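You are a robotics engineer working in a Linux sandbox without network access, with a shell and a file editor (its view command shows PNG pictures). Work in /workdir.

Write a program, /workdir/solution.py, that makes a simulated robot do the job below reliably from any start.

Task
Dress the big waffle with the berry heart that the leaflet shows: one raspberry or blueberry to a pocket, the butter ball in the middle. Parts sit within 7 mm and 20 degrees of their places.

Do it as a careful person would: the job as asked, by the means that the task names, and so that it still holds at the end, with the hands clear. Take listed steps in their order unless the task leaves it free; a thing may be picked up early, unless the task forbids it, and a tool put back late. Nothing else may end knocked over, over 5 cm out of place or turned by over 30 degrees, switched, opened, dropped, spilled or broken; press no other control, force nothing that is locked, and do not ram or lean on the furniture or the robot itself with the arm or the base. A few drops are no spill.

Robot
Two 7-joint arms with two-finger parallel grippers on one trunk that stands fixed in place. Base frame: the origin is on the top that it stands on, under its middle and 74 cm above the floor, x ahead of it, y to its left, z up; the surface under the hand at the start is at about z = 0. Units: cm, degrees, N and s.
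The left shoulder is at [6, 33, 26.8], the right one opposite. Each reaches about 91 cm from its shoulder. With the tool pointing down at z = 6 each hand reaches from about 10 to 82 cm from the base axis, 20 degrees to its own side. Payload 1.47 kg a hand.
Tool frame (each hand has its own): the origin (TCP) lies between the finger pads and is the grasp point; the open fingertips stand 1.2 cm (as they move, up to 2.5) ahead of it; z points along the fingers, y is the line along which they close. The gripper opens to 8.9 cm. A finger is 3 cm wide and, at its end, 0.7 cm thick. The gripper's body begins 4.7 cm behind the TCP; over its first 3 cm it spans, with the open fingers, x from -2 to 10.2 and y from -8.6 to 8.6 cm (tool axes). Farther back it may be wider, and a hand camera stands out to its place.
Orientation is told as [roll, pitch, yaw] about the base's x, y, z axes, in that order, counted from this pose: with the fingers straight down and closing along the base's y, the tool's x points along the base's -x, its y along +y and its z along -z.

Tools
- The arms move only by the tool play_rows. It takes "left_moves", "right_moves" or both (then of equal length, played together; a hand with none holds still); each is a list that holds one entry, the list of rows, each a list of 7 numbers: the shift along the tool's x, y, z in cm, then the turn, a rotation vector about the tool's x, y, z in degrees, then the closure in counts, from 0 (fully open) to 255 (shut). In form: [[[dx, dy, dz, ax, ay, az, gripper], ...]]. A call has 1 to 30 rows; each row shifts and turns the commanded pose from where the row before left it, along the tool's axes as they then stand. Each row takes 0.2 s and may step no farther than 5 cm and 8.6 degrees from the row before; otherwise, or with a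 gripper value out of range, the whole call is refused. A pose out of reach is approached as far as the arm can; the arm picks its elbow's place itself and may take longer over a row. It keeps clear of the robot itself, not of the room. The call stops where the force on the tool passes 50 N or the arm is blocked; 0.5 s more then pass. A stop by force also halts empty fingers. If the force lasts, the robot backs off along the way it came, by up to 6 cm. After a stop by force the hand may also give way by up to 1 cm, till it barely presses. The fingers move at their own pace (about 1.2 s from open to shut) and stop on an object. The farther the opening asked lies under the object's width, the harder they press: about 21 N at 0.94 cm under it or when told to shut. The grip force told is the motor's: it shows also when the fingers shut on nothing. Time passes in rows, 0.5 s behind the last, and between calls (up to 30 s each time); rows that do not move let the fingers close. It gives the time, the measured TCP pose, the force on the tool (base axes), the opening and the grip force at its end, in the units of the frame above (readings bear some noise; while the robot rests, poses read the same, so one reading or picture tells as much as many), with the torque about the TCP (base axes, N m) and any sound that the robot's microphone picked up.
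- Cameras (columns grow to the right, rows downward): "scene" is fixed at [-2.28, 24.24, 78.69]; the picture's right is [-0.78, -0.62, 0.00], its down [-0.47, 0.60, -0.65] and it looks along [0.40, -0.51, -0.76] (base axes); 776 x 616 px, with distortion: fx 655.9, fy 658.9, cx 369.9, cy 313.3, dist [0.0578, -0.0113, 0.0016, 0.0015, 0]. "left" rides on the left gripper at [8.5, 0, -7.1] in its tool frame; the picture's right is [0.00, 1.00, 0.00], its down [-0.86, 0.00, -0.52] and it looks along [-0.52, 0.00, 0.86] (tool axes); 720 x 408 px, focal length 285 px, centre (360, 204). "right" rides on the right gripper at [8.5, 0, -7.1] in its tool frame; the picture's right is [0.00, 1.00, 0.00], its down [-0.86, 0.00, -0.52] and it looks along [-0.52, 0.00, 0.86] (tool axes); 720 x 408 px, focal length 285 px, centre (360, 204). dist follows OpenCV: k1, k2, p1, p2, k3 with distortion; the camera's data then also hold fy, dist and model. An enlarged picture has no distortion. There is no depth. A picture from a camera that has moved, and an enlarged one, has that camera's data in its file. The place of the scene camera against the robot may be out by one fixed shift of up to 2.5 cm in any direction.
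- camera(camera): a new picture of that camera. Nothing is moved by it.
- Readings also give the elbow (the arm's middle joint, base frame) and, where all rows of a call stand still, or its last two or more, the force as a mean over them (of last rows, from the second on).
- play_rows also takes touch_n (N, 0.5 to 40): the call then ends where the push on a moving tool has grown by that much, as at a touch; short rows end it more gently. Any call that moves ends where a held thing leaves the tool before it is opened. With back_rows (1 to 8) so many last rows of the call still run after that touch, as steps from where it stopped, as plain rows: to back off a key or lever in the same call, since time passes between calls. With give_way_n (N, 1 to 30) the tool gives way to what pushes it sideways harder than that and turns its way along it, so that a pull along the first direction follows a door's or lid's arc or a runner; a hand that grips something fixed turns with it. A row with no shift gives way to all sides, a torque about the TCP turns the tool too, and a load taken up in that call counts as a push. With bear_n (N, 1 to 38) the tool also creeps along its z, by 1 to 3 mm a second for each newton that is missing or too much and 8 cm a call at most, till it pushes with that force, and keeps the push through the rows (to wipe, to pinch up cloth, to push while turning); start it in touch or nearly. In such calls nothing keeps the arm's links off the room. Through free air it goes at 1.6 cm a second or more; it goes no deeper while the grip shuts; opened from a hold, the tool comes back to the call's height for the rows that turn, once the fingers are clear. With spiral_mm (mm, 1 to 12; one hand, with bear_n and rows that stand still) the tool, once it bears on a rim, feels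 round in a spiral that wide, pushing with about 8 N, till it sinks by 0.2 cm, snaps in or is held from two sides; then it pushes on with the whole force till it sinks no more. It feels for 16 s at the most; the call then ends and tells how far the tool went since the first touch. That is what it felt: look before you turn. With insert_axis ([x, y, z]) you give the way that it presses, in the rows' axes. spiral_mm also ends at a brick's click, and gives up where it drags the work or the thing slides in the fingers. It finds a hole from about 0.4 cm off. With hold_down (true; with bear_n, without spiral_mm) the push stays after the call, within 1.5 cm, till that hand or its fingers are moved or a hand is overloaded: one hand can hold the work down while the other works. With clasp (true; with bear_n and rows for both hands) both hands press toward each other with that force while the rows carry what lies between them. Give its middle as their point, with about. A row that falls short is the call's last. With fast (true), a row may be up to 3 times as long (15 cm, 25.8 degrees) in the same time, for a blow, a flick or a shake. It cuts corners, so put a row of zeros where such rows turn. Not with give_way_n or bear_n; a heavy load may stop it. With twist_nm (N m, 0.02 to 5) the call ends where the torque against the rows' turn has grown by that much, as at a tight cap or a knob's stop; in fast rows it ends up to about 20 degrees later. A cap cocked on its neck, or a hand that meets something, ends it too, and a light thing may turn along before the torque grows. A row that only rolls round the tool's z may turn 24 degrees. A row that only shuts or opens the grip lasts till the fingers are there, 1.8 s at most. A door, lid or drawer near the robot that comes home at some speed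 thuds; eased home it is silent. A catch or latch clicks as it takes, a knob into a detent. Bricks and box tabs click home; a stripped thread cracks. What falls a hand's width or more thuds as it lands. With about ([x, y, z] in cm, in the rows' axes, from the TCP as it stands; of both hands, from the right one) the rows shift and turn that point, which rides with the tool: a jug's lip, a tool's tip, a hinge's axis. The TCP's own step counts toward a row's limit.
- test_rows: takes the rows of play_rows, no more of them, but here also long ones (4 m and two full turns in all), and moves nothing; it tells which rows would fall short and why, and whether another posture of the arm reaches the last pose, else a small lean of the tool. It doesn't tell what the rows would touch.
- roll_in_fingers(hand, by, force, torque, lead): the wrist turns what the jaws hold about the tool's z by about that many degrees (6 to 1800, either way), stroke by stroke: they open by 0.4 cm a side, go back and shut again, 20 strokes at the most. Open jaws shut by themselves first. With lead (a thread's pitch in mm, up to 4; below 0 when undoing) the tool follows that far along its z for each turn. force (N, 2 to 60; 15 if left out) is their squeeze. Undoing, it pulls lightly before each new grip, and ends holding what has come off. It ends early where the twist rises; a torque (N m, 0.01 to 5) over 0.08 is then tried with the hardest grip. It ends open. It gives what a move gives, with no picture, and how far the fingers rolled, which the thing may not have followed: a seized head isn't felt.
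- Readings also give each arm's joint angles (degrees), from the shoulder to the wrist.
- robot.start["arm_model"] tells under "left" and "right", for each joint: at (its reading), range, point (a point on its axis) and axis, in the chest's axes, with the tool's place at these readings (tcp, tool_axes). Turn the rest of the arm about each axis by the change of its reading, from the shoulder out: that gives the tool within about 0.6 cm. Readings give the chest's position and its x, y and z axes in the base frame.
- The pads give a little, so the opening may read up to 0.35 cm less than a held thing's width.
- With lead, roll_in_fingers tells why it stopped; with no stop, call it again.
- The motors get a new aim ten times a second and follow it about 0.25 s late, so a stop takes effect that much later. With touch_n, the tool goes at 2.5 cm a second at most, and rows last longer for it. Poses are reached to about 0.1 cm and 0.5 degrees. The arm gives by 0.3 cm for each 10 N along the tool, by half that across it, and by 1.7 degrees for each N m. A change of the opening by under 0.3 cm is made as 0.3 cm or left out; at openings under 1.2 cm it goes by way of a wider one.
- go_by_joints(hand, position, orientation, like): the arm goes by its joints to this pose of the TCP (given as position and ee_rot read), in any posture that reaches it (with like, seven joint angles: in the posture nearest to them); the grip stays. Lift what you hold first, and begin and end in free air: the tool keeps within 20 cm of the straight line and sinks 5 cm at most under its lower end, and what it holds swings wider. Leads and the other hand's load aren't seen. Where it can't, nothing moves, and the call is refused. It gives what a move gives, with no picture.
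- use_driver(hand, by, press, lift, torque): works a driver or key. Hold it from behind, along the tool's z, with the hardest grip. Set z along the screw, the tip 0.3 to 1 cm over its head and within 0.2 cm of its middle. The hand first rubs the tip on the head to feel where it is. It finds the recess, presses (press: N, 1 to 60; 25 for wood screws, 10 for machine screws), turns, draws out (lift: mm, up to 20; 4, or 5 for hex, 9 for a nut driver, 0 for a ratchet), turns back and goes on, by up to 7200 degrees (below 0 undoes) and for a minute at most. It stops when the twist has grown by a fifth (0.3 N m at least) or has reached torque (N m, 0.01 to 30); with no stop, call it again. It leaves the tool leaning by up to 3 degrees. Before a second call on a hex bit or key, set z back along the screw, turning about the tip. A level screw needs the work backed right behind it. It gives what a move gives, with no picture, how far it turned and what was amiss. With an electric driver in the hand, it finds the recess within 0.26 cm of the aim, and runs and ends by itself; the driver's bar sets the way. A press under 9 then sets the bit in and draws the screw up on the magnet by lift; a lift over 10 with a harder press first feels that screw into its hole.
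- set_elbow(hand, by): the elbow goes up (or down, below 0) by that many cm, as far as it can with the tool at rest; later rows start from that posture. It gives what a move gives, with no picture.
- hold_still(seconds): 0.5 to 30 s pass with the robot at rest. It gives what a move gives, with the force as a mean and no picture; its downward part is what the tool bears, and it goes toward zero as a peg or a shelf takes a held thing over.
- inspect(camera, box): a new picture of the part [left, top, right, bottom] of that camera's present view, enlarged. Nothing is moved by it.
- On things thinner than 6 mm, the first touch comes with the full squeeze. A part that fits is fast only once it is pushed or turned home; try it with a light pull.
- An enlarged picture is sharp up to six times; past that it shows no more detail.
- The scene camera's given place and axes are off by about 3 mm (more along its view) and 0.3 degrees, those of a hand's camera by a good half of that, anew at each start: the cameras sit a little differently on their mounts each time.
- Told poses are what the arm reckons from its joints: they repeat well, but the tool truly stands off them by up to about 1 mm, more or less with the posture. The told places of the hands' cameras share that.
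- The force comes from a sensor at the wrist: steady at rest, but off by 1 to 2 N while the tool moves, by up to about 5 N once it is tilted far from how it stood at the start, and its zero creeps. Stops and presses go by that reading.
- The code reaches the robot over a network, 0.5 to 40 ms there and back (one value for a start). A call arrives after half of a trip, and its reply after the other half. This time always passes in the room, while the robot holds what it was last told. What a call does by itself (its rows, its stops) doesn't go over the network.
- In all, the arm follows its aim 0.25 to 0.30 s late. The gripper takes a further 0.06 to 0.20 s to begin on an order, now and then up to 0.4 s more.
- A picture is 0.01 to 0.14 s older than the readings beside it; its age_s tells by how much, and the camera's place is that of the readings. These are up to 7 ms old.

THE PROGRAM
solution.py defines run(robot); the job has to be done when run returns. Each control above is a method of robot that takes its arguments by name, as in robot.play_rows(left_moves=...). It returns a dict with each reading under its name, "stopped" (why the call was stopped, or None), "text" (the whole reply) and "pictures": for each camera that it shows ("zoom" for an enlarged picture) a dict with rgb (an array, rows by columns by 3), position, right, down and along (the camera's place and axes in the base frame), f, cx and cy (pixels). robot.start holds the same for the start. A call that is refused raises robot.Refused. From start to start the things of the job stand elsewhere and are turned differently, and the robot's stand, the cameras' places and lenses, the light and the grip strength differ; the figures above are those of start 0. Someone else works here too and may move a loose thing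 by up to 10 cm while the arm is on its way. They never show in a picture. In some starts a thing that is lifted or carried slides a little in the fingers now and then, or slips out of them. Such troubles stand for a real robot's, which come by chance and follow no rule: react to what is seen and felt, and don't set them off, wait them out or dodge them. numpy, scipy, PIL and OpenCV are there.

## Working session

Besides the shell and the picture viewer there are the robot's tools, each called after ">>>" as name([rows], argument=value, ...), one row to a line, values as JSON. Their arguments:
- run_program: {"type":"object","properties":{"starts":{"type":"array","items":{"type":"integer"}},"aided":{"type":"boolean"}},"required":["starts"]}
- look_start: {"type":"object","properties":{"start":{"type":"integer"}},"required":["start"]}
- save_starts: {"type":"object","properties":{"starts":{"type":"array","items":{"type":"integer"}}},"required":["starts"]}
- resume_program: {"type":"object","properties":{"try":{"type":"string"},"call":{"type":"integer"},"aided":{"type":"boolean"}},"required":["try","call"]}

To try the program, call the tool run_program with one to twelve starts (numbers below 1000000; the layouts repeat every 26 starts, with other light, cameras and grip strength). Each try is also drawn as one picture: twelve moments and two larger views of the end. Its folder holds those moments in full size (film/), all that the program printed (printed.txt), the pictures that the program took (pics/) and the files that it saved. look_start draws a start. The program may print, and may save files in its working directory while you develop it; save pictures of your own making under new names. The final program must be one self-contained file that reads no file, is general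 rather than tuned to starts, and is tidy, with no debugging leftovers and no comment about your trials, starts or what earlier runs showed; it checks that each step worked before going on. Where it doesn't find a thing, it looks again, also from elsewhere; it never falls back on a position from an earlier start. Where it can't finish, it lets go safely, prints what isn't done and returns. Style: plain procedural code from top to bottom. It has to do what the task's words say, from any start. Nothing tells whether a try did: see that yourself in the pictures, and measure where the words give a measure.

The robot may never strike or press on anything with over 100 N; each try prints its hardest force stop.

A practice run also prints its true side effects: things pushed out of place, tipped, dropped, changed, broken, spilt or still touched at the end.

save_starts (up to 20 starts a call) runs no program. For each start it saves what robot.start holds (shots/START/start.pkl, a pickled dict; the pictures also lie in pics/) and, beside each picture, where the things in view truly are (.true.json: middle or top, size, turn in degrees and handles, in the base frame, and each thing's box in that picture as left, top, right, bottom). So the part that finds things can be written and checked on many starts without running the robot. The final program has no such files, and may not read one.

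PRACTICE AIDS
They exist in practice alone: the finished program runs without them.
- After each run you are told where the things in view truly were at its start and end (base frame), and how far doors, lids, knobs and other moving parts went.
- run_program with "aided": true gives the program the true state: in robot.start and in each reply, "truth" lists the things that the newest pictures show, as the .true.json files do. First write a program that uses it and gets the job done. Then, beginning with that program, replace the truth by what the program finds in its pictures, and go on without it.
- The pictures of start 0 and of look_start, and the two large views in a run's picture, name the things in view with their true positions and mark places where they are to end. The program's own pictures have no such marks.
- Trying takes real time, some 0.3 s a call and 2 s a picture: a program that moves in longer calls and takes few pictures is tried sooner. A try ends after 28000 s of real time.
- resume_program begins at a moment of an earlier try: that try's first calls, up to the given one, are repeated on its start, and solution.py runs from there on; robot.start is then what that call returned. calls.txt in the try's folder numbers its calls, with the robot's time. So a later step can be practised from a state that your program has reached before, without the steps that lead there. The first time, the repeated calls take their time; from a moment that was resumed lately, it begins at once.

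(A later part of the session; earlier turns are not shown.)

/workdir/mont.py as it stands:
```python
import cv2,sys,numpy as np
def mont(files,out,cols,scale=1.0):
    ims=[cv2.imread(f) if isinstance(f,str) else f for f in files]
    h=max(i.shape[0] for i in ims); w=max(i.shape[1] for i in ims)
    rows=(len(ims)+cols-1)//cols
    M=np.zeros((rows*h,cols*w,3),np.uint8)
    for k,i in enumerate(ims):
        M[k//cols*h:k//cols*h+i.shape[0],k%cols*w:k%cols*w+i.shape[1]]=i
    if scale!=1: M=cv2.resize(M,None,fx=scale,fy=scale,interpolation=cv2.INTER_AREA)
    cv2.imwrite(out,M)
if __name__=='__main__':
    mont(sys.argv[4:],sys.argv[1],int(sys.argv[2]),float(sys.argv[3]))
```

View /workdir/v/s1.png

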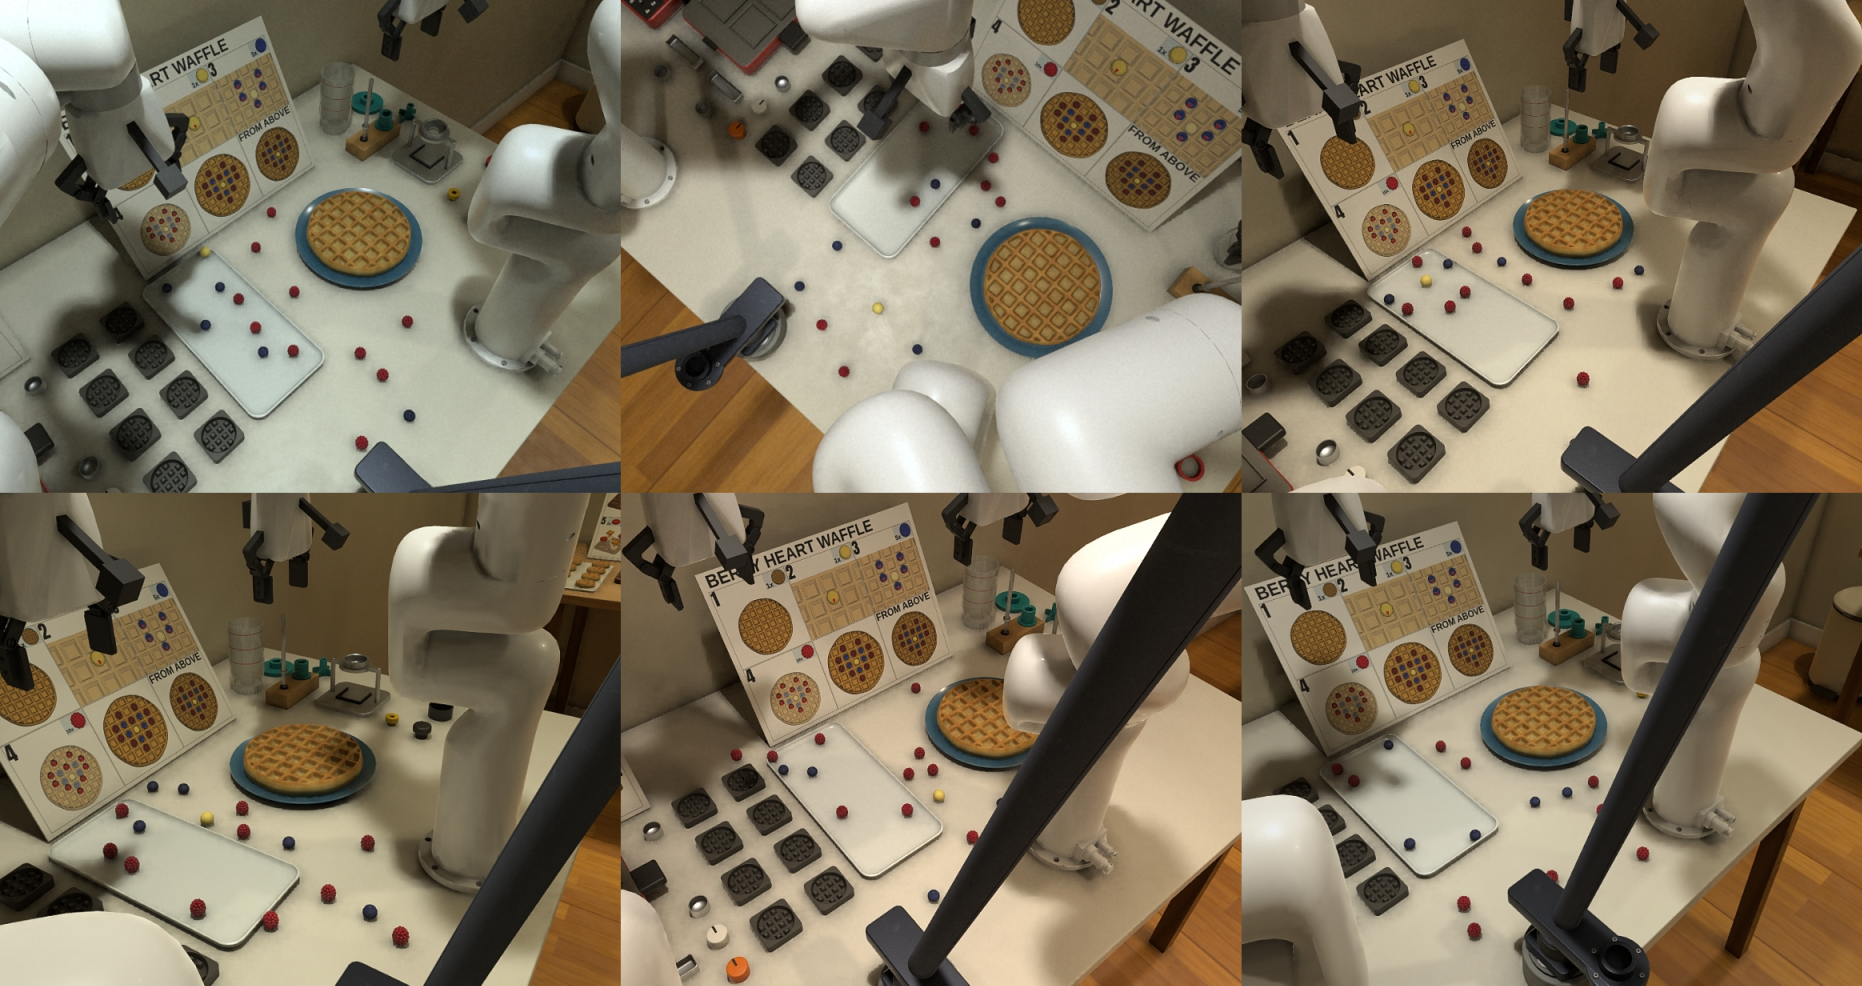

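View /workdir/v/s2.png

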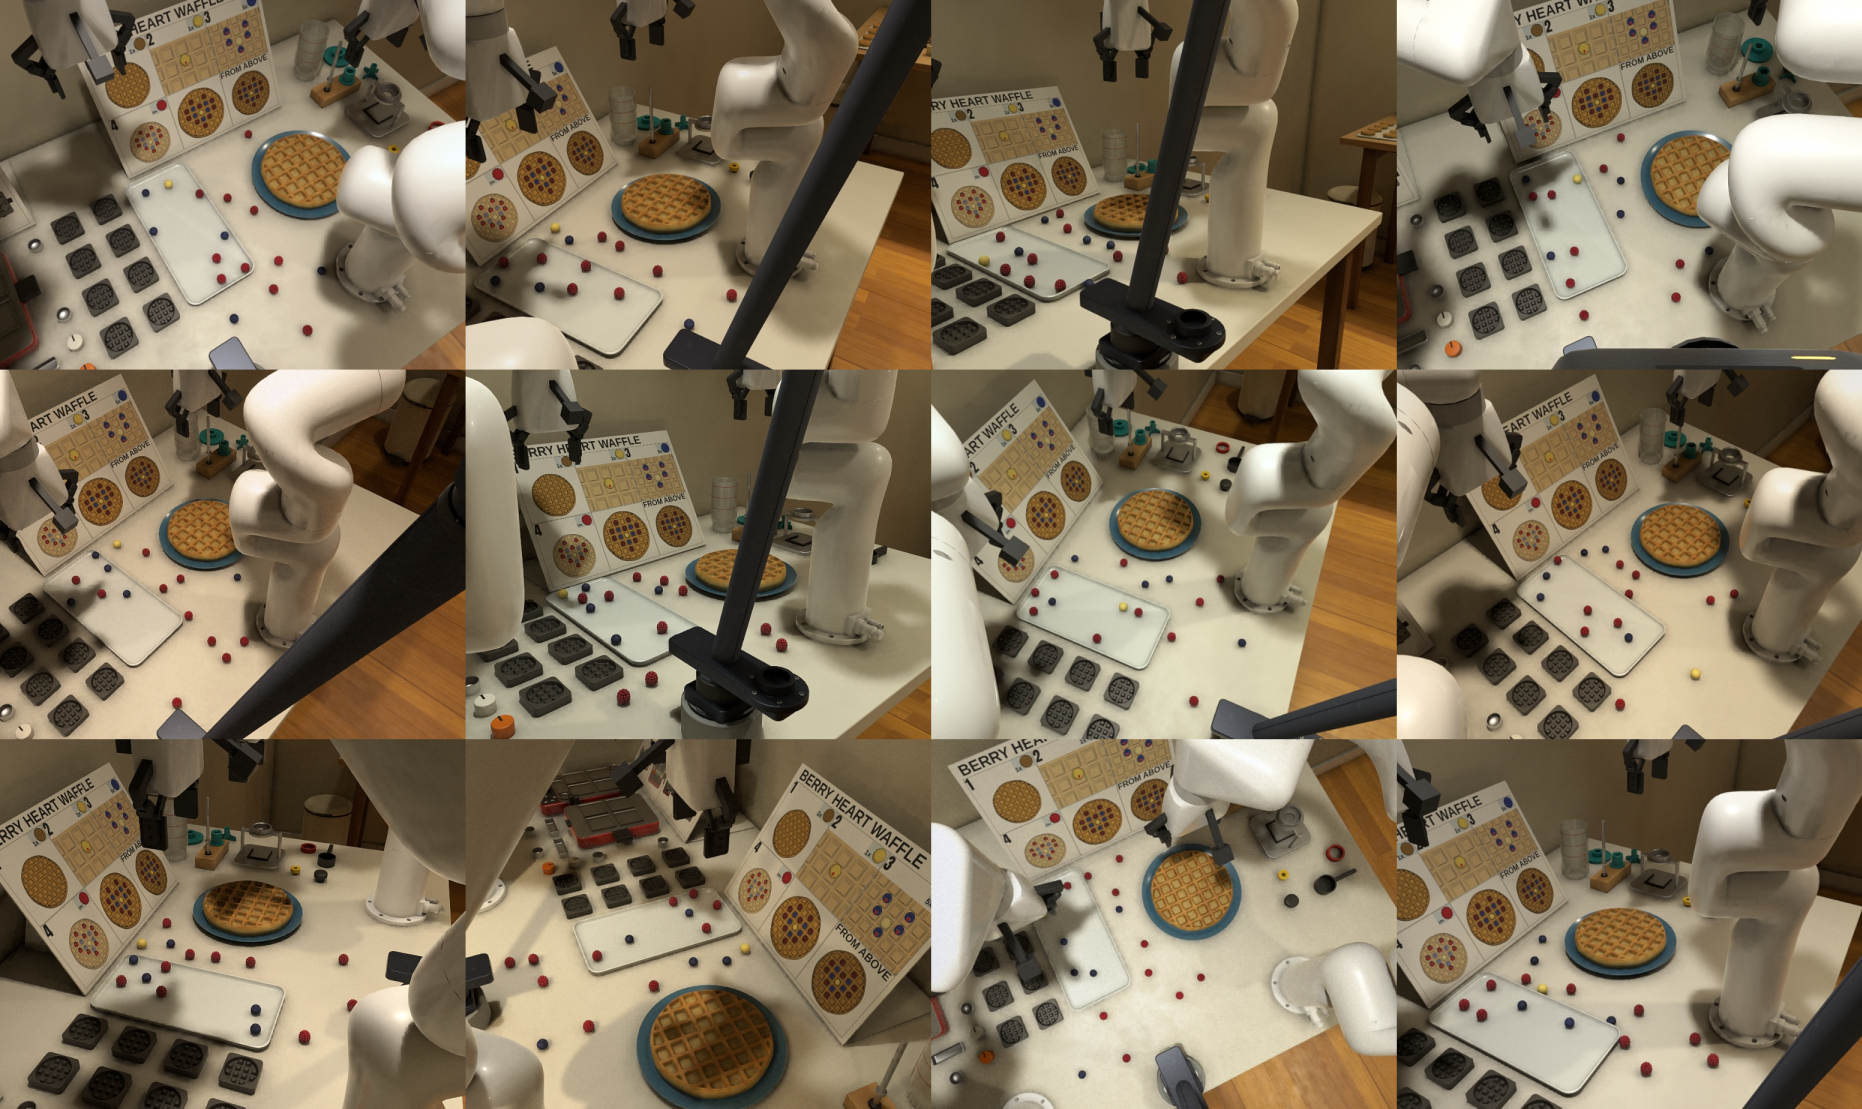

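```bash
cd /workdir; cat > lib.py <<'E'
import numpy as np, cv2
from scipy.spatial.transform import Rotation as Rot
DOWN = np.diag([-1.0, 1.0, -1.0])
def orient(roll=0, pitch=0, yaw=0):
    return Rot.from_euler('xyz', [roll, pitch, yaw], degrees=True).as_matrix() @ DOWN
S = {}
def note(r):
    S['r'] = r
    return r
def pose(hand):
    r = S['r']
    return np.array(r[hand + '_position'], float), orient(*r[hand + '_ee_rot'])
def rows_to(p0, R0, p1, R1, grip, step=4.5, turn=8.0):
    rv = Rot.from_matrix(R0.T @ R1).as_rotvec(degrees=True)
    n = max(1, int(np.ceil(max(np.linalg.norm(p1 - p0) / step, np.linalg.norm(rv) / turn))))
    rows = []
    R = R0
    for i in range(n):
        rows.append([*map(float, R.T @ (p1 - p0) / n), *map(float, rv / n), int(grip)])
        R = R @ Rot.from_rotvec(rv / n, degrees=True).as_matrix()
    return rows
def move(robot, hand, p, R, grip, step=4.5, hold=0, **kw):
    p0, R0 = pose(hand)
    rows = rows_to(p0, R0, np.array(p, float), R, grip, step) + [[0,0,0,0,0,0,int(grip)]]*hold
    for i in range(0, len(rows), 30):
        r = note(robot.play_rows(**{hand + '_moves': [rows[i:i + 30]]}, **kw))
        if r['stopped']: 
            print('STOP', r['stopped']); break
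    return r
def show(hand,tag=''):
    r=S['r']
    print(tag, r['clock'], r[hand+'_position'], r[hand+'_ee_rot'], 'F',r[hand+'_force'],'open',r[hand+'_opening'],'gf',r[hand+'_grip_force'],'J',r[hand+'_joint angles'])
E
cat lib.py > solution.py; cat >> solution.py <<'E'
def run(robot):
    note(robot.start)
    print([ (t) for t in robot.start.get('truth',[])])
    r=move(robot,'left',[35,25,32],orient(),0); print(r['text'], r.keys(), r['pictures'].keys())
    r=move(robot,'right',[42,-28,22],orient(0,-25,0),0); show('right')
    r=robot.camera(camera='right'); print(r['text'])
    r=robot.inspect(camera='right',box=[150,0,500,250]); print(r['text'])
    print({k:v for k,v in r['pictures']['zoom'].items() if k!='rgb'},r['pictures']['zoom']['rgb'].shape)
    r=robot.inspect(camera='scene',box=[100,20,400,330]); print(r['text'])
    r=robot.inspect(camera='scene',box=[290,140,370,220]); 
    r=move(robot,'right',[24,-39,16],orient(0,31,0),0); show('right')
    r=robot.camera(camera='right'); print(r.get('truth'))
    r=robot.inspect(camera='right',box=[220,60,500,340]); print(r['text'])
    r=robot.inspect(camera='scene',box=[350,200,510,320]); 
    r=robot.inspect(camera='scene',box=[200,290,420,430]); 
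E
```

```text
(no output)
```

>>> run_program(starts=[0], aided=true)

```text
start 0: the program ran to its end; ended at 7 s after 11 calls; force stops 0; side effects: none; picture: runs/004_start0/film.png
truly, at the start (base frame, cm): raspberry middle [30.7, -9.3, 1.4], turned -169.0 degrees; raspberry middle [36.4, -7.5, 1.4], turned 130.0 degrees; raspberry middle [43.9, -12.8, 1.4], turned -148.0 degrees; blueberry middle [47.8, -25.8, 0.8], turned 51.0 degrees; raspberry middle [19.2, -30.5, 1.0], turned 38.0 degrees; blueberry middle [11.4, -0.7, 0.8], turned 92.0 degrees; raspberry middle [37.4, -25.5, 1.0], turned 162.0 degrees; raspberry middle [50.5, -31.7, 1.0], turned 103.0 degrees; blueberry middle [30.1, -15.8, 1.2], turned 19.0 degrees; butter ball middle [50.1, -8.4, 1.3], turned 136.0 degrees; blueberry middle [41.4, -25.2, 0.8], turned 12.0 degrees; raspberry middle [26.2, -17.5, 1.4], turned 85.0 degrees; raspberry middle [16.9, -9.0, 1.0], turned 85.0 degrees; blueberry middle [40.3, -12.3, 1.2], turned -44.0 degrees; raspberry middle [30.2, -24.3, 1.0], turned 12.0 degrees; raspberry middle [50.5, -12.8, 1.4], turned -162.0 degrees
truly, at the end (base frame, cm): raspberry middle [30.7, -9.3, 1.4], turned -169.0 degrees; raspberry middle [36.4, -7.5, 1.4], turned 130.0 degrees; raspberry middle [43.9, -12.8, 1.4], turned -148.0 degrees; blueberry middle [47.8, -25.8, 0.8], turned 51.0 degrees; raspberry middle [19.2, -30.5, 1.0], turned 38.0 degrees; blueberry middle [11.4, -0.7, 0.8], turned 92.0 degrees; raspberry middle [37.4, -25.5, 1.0], turned 162.0 degrees; raspberry middle [50.5, -31.7, 1.0], turned 103.0 degrees; blueberry middle [30.1, -15.8, 1.2], turned 19.0 degrees; butter ball middle [50.1, -8.4, 1.3], turned 136.0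 degrees; blueberry middle [41.4, -25.2, 0.8], turned 12.0 degrees; raspberry middle [26.2, -17.5, 1.4], turned 85.0 degrees; raspberry middle [16.9, -9.0, 1.0], turned 85.0 degrees; blueberry middle [40.3, -12.3, 1.2], turned -44.0 degrees; raspberry middle [30.2, -24.3, 1.0], turned 12.0 degrees; raspberry middle [50.5, -12.8, 1.4], turned -162.0 degrees
.18, -27.89,  24.87]), 'right': array([0.0034, 1.    , 0.0021]), 'down': array([ 0.555 , -0.0035,  0.8318]), 'along': array([ 0.8318, -0.0017, -0.555 ]), 'f': 465.5, 'cx': 417.1, 'cy': 332.9, 'age_s': 0.027} (408, 720, 3)
2.01 times; it has an f, cx and cy of its own
 7.0 [24.09, -39.05, 16.0] [0.2, 31.0, 0.4] F [-0.2, 0.0, 0.4] open 8.88 gf 0.1 J [-59.9, -34.6, 46.1, 151.1, 11.3, 84.2, 149.9]
[{'name': 'raspberry', 'centre': [30.7, -9.3, 1.4], 'size': [1.9, 1.8, 2.0], 'yaw': -169.0, 'tilt': 0, 'foot_top_z': [0.4, 2.4]}, {'name': 'raspberry', 'centre': [36.4, -7.5, 1.4], 'size': [1.9, 1.8, 2.0], 'yaw': 130.0, 'tilt': 0, 'foot_top_z': [0.4, 2.4]}, {'name': 'raspberry', 'centre': [43.9, -12.8, 1.4], 'size': [1.9, 1.8, 2.0], 'yaw': -148.0, 'tilt': 0, 'foot_top_z': [0.4, 2.4]}, {'name': 'blueberry', 'centre': [47.8, -25.8, 0.8], 'size': [1.7, 1.6, 1.5], 'yaw': 51.0, 'tilt': 0, 'foot_top_z': [0.0, 1.5]}, {'name': 'raspberry', 'centre': [19.2, -30.5, 1.0], 'size': [1.9, 1.8, 2.0], 'yaw': 38.0, 'tilt': 0, 'foot_top_z': [0.0, 2.0]}, {'name': 'blueberry', 'centre': [11.4, -0.7, 0.8], 'size': [1.7, 1.6, 1.5], 'yaw': 92.0, 'tilt': 0, 'foot_top_z': [0.0, 1.5]}, {'name': 'raspberry', 'centre': [37.4, -25.5, 1.0], 'size': [1.9, 1.8, 2.0], 'yaw': 162.0, 'tilt': 0, 'foot_top_z': [0.0, 2.0]}, {'name': 'raspberry', 'centre': [50.5, -31.7, 1.0], 'size': [1.9, 1.8, 2.0], 'yaw': 103.0, 'tilt': 0, 'foot_top_z': [0.0, 2.0]}, {'name': 'blueberry',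 'centre': [30.1, -15.8, 1.2], 'size': [1.7, 1.6, 1.5], 'yaw': 19.0, 'tilt': 0, 'foot_top_z': [0.4, 1.9]}, {'name': 'butter ball', 'centre': [50.1, -8.4, 1.3], 'size': [1.9, 1.8, 1.8], 'yaw': 136.0, 'tilt': 0, 'foot_top_z': [0.4, 2.2]}, {'name': 'blueberry', 'centre': [41.4, -25.2, 0.8], 'size': [1.7, 1.6, 1.5], 'yaw': 12.0, 'tilt': 0, 'foot_top_z': [0.0, 1.5]}, {'name': 'raspberry', 'centre': [26.2, -17.5, 1.4], 'size': [1.9, 1.8, 2.0], 'yaw': 85.0, 'tilt': 0, 'foot_top_z': [0.4, 2.4]}, {'name': 'raspberry', 'centre': [16.9, -9.0, 1.0], 'size': [1.9, 1.8, 2.0], 'yaw': 85.0, 'tilt': 0, 'foot_top_z': [0.0, 2.0]}, {'name': 'blueberry', 'centre': [40.3, -12.3, 1.2], 'size': [1.7, 1.6, 1.5], 'yaw': -44.0, 'tilt': 0, 'foot_top_z': [0.4, 1.9]}, {'name': 'raspberry', 'centre': [30.2, -24.3, 1.0], 'size': [1.9, 1.8, 2.0], 'yaw': 12.0, 'tilt': 0, 'foot_top_z': [0.0, 2.0]}, {'name': 'raspberry', 'centre': [50.5, -12.8, 1.4], 'size': [1.9, 1.8, 2.0], 'yaw': -162.0, 'tilt': 0, 'foot_top_z': [0.4, 2.4]}]
1.46 times; it has an f, cx and cy of its own
```

```bash
cd /workdir; ls runs/004_start0 runs/004_start0/pics; cat runs/004_start0/calls.txt; cut -c1-400 runs/004_start0/printed.txt
```

```text
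runs/004_start0:
calls.txt
film
film.png
pics
printed.txt
solution.py

runs/004_start0/pics:
000_left.json
000_left.png
000_right.json
000_right.png
000_scene.json
000_scene.png
003_right.json
003_right.png
004_zoom.json
004_zoom.png
005_zoom.json
005_zoom.png
006_zoom.json
006_zoom.png
009_right.json
009_right.png
010_zoom.json
010_zoom.png
011_zoom.json
011_zoom.png
012_zoom.json
012_zoom.png
1 2.8 s play_rows
2 4.7 s play_rows
3 4.7 s camera
4 4.7 s inspect
5 4.7 s inspect
6 4.8 s inspect
7 7.0 s play_rows
8 7.0 s camera
9 7.1 s inspect
10 7.1 s inspect
11 7.1 s inspect
[{'name': 'raspberry', 'centre': [30.7, -9.3, 1.4], 'size': [1.9, 1.8, 2.0], 'yaw': -169.0, 'tilt': 0, 'foot_top_z': [0.4, 2.4]}, {'name': 'raspberry', 'centre': [36.4, -7.5, 1.4], 'size': [1.9, 1.8, 2.0], 'yaw': 130.0, 'tilt': 0, 'foot_top_z': [0.4, 2.4]}, {'name': 'raspberry', 'centre': [43.9, -12.8, 1.4], 'size': [1.9, 1.8, 2.0], 'yaw': -148.0, 'tilt': 0, 'foot_top_z': [0.4, 2.4]}, {'name': 'bl
clock: 2.8
left_position: [35.05, 24.92, 31.99]
left_ee_rot: [0.0, 0.0, 0.0]
left_force: [0.0, -0.1, -0.1]
left_wrist_torque: [0.01, 0.0, 0.0]
left_opening: 8.88
left_grip_force: 0.1
left_joint angles: [32.0, -35.9, -12.0, 132.9, -7.1, 82.5, -156.8]
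left_elbow: [-4.4, 40.82, 53.59]
right_position: [40.51, -49.66, 32.33]
right_ee_rot: [0.0, 0.0, 0.0]
right_force: [0.1, 0.0, -0.1]
right_wrist_torque: [0.0, 0.02, 0.0]
right_opening: 8.88
right_grip_force: 0.0
right_joint angles: [-67.9, -23.5, 34.4, 119.8, 13.2, 80.2, 141.9]
right_elbow: [5.81, -24.8, 55.41]
left joints allow a turn about the tool's z of: [100.0, -360.0]
chest position: [0.01, -0.02, 26.79]
chest axes: [[1.0, 0.0, 0.0], [0.0, 1.0, 0.0], [0.0, 0.0, 1.0]] dict_keys(['stopped', 'text', 'clock', 'left_position', 'left_ee_rot', 'left_force', 'left_wrist_torque', 'left_opening', 'left_grip_force', 'left_joint angles', 'left_elbow', 'right_position', 'right_ee_rot', 'right_force', 'right_wrist_torque', 'right_opening', 'right_grip_force', 'right_joint angles', 'right_elbow', "left joints al
 4.7 [41.93, -28.02, 22.02] [0.1, -25.1, -0.2] F [-0.1, -0.3, -0.3] open 8.88 gf 0.0 J [-40.2, -55.1, 47.8, 156.9, 52.1, 49.1, 151.5]
taken
1.63 times; it has an f, cx and cy of its own
{'position': array([ 31.18, -27.89,  24.87]), 'right': array([0.0034, 1.    , 0.0021]), 'down': array([ 0.555 , -0.0035,  0.8318]), 'along': array([ 0.8318, -0.0017, -0.555 ]), 'f': 465.5, 'cx': 417.1, 'cy': 332.9, 'age_s': 0.027} (408, 720, 3)
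2.01 times; it has an f, cx and cy of its own
 7.0 [24.09, -39.05, 16.0] [0.2, 31.0, 0.4] F [-0.2, 0.0, 0.4] open 8.88 gf 0.1 J [-59.9, -34.6, 46.1, 151.1, 11.3, 84.2, 149.9]
[{'name': 'raspberry', 'centre': [30.7, -9.3, 1.4], 'size': [1.9, 1.8, 2.0], 'yaw': -169.0, 'tilt': 0, 'foot_top_z': [0.4, 2.4]}, {'name': 'raspberry', 'centre': [36.4, -7.5, 1.4], 'size': [1.9, 1.8, 2.0], 'yaw': 130.0, 'tilt': 0, 'foot_top_z': [0.4, 2.4]}, {'name': 'raspberry', 'centre': [43.9, -12.8, 1.4], 'size': [1.9, 1.8, 2.0], 'yaw': -148.0, 'tilt': 0, 'foot_top_z': [0.4, 2.4]}, {'name': 'bl
1.46 times; it has an f, cx and cy of its own
```

```bash
cd /workdir; P=runs/004_start0/pics; python3 mont.py v/a.png 2 1 $P/003_right.png $P/004_zoom.png $P/005_zoom.png $P/006_zoom.png;  python3 mont.py v/b.png 2 1 $P/009_right.png $P/010_zoom.png $P/011_zoom.png $P/012_zoom.png
```

```text
(no output)
```

View /workdir/v/a.png

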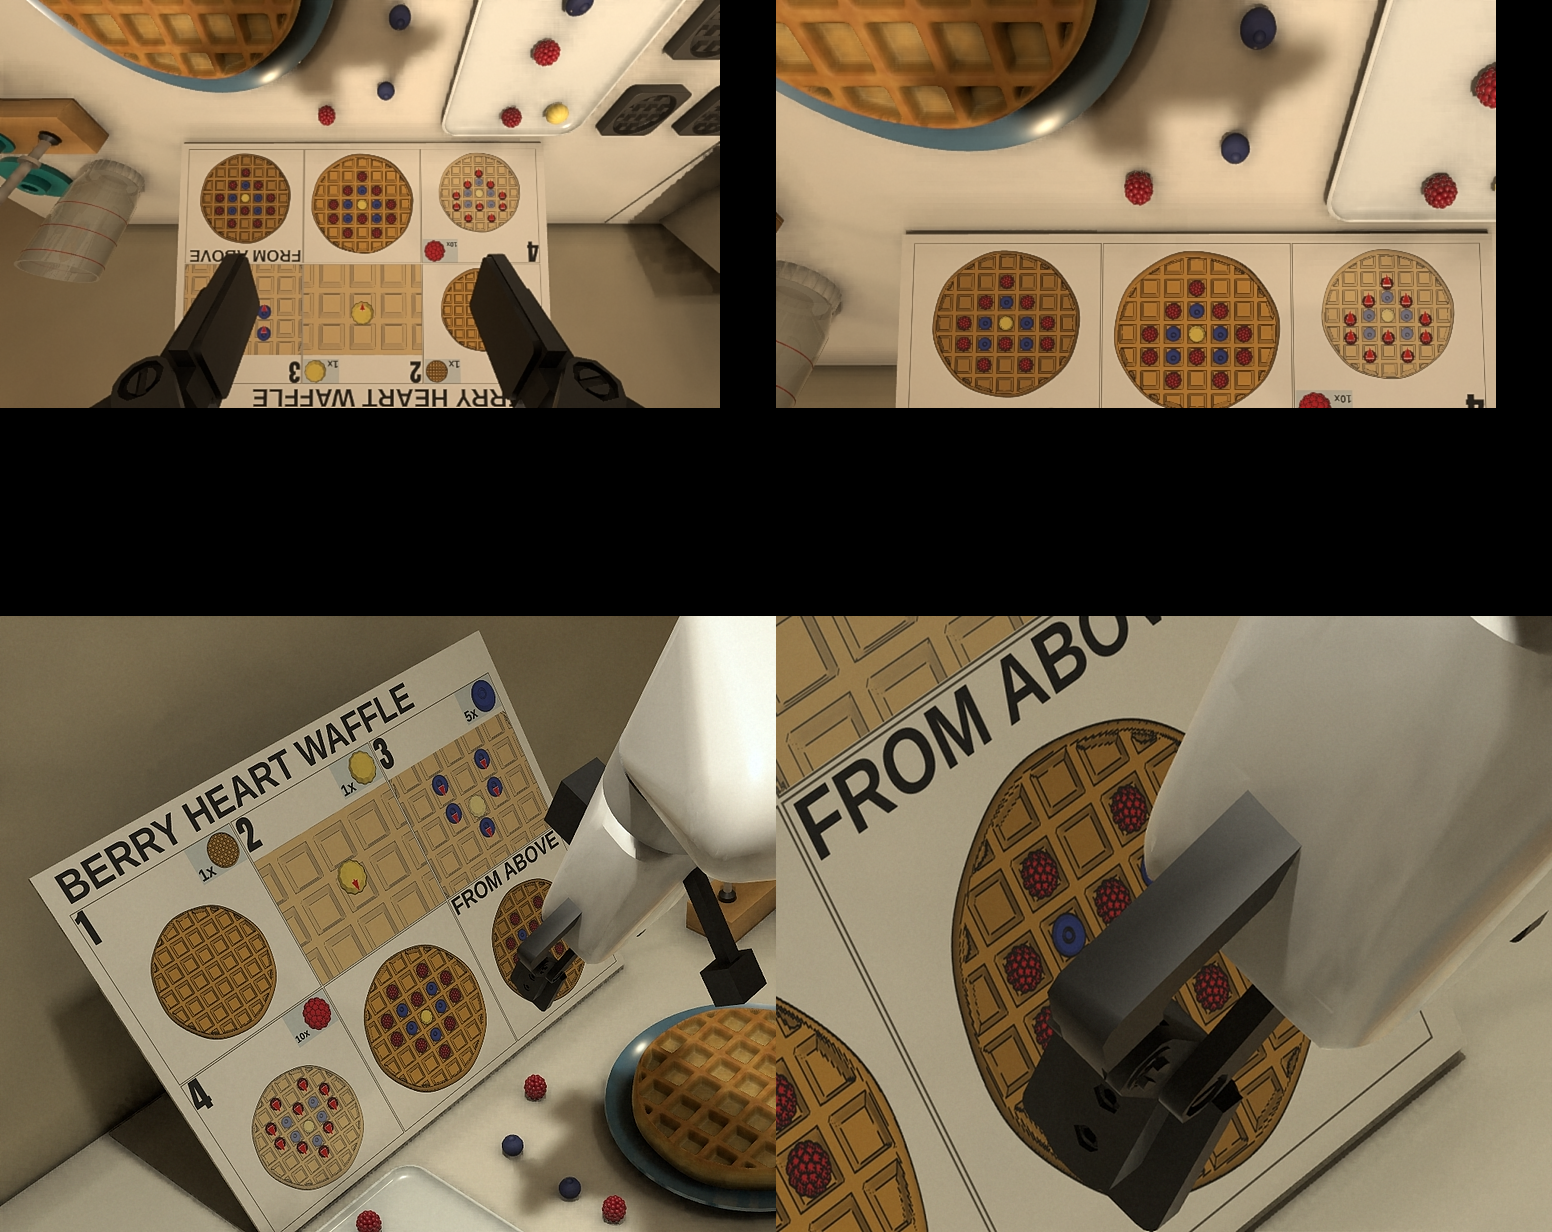

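View /workdir/v/b.png

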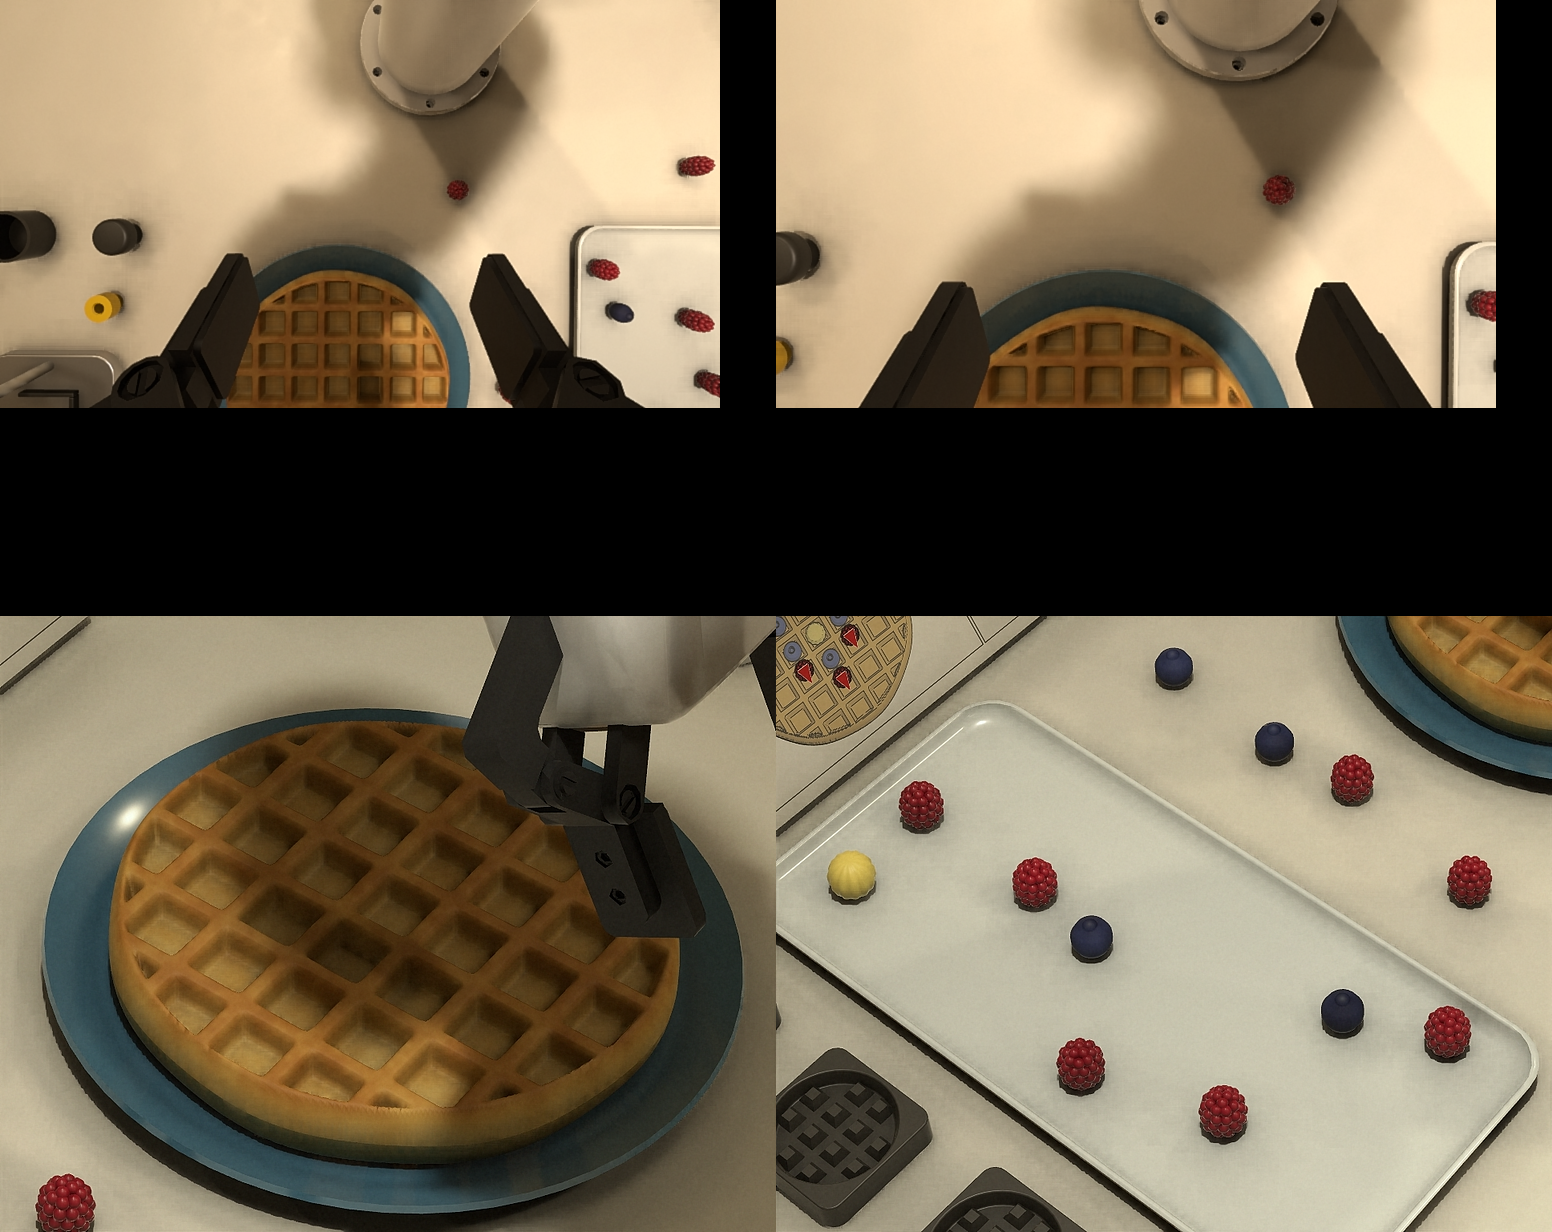

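```bash
cd /workdir; python3 - <<'E'
import json,cv2,numpy as np
for s in [6,9,11,1]:
    for c in ['scene','left','right']:
        for t in json.load(open(f'shots/{s}/pics/000_{c}.true.json'))['things']:
            if t['name'] not in('raspberry','blueberry','butter ball'): print(s,c,t)
im=cv2.imread('runs/004_start0/pics/004_zoom.png')[230:408,130:720]
cv2.imwrite('v/a.png',cv2.resize(im[::-1,::-1],None,fx=3,fy=3,interpolation=cv2.INTER_CUBIC))
E
python3 mont.py v/b.png 4 0.65 shots/{2,3,4,5,6,7,8,9,10,11,12,13,14,15,16,17,18,19,20,21,22,23,24,25}/pics/000_right.png
```

```text
6 scene {'name': 'big waffle', 'centre': [30.8, -41.0, 1.9], 'size': [19.0, 19.0, 2.6], 'yaw': -90.0, 'tilt': 0, 'foot_top_z': [0.6, 3.2], 'box': [395, 232, 523, 333]}
6 left {'name': 'big waffle', 'centre': [30.8, -41.0, 1.9], 'size': [19.0, 19.0, 2.6], 'yaw': -90.0, 'tilt': 0, 'foot_top_z': [0.6, 3.2], 'box': [0, 0, 114, 58]}
6 right {'name': 'big waffle', 'centre': [30.8, -41.0, 1.9], 'size': [19.0, 19.0, 2.6], 'yaw': -90.0, 'tilt': 0, 'foot_top_z': [0.6, 3.2], 'box': [277, 0, 433, 149]}
9 scene {'name': 'fruit dish', 'centre': [32.8, -7.1, 0.6], 'size': [15.0, 31.0, 1.1], 'yaw': -90.0, 'tilt': 0, 'foot_top_z': [0.0, 1.1], 'box': [13, 395, 329, 595]}
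9 scene {'name': 'plunger', 'centre': [46.5, -54.8, 8.9], 'size': [1.6, 1.6, 17.0], 'yaw': 0.0, 'tilt': 0, 'foot_top_z': [0.4, 17.4], 'box': [306, 145, 317, 239]}
9 left {'name': 'fruit dish', 'centre': [32.8, -7.1, 0.6], 'size': [15.0, 31.0, 1.1], 'yaw': -90.0, 'tilt': 0, 'foot_top_z': [0.0, 1.1], 'box': [271, 0, 419, 185]}
9 left {'name': 'plunger', 'centre': [46.5, -54.8, 8.9], 'size': [1.6, 1.6, 17.0], 'yaw': 0.0, 'tilt': 0, 'foot_top_z': [0.4, 17.4]}
9 right {'name': 'fruit dish', 'centre': [32.8, -7.1, 0.6], 'size': [15.0, 31.0, 1.1], 'yaw': -90.0, 'tilt': 0, 'foot_top_z': [0.0, 1.1], 'box': [546, 0, 720, 174]}
9 right {'name': 'plunger', 'centre': [46.5, -54.8, 8.9], 'size': [1.6, 1.6, 17.0], 'yaw': 0.0, 'tilt': 0, 'foot_top_z': [0.4, 17.4], 'box': [222, 162, 273, 231]}
11 scene {'name': 'fruit dish', 'centre': [32.8, -7.1, 0.6], 'size': [15.0, 31.0, 1.1], 'yaw': -90.0, 'tilt': 0, 'foot_top_z': [0.0, 1.1], 'box': [188, 250, 384, 499]}
11 left {'name': 'fruit dish', 'centre': [32.8, -7.1, 0.6], 'size': [15.0, 31.0, 1.1], 'yaw': -90.0, 'tilt': 0, 'foot_top_z': [0.0, 1.1], 'box': [251, 0, 398, 181]}
11 right {'name': 'fruit dish', 'centre': [32.8, -7.1, 0.6], 'size': [15.0, 31.0, 1.1], 'yaw': -90.0, 'tilt': 0, 'foot_top_z': [0.0, 1.1], 'box': [588, 0, 720, 168]}
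1 scene {'name': 'plunger', 'centre': [46.5, -54.8, 8.9], 'size': [1.6, 1.6, 17.0], 'yaw': 0.0, 'tilt': 0, 'foot_top_z': [0.4, 17.4], 'box': [492, 108, 510, 181]}
1 left {'name': 'plunger', 'centre': [46.5, -54.8, 8.9], 'size': [1.6, 1.6, 17.0], 'yaw': 0.0, 'tilt': 0, 'foot_top_z': [0.4, 17.4]}
1 right {'name': 'plunger', 'centre': [46.5, -54.8, 8.9], 'size': [1.6, 1.6, 17.0], 'yaw': 0.0, 'tilt': 0, 'foot_top_z': [0.4, 17.4], 'box': [254, 129, 302, 198]}
```

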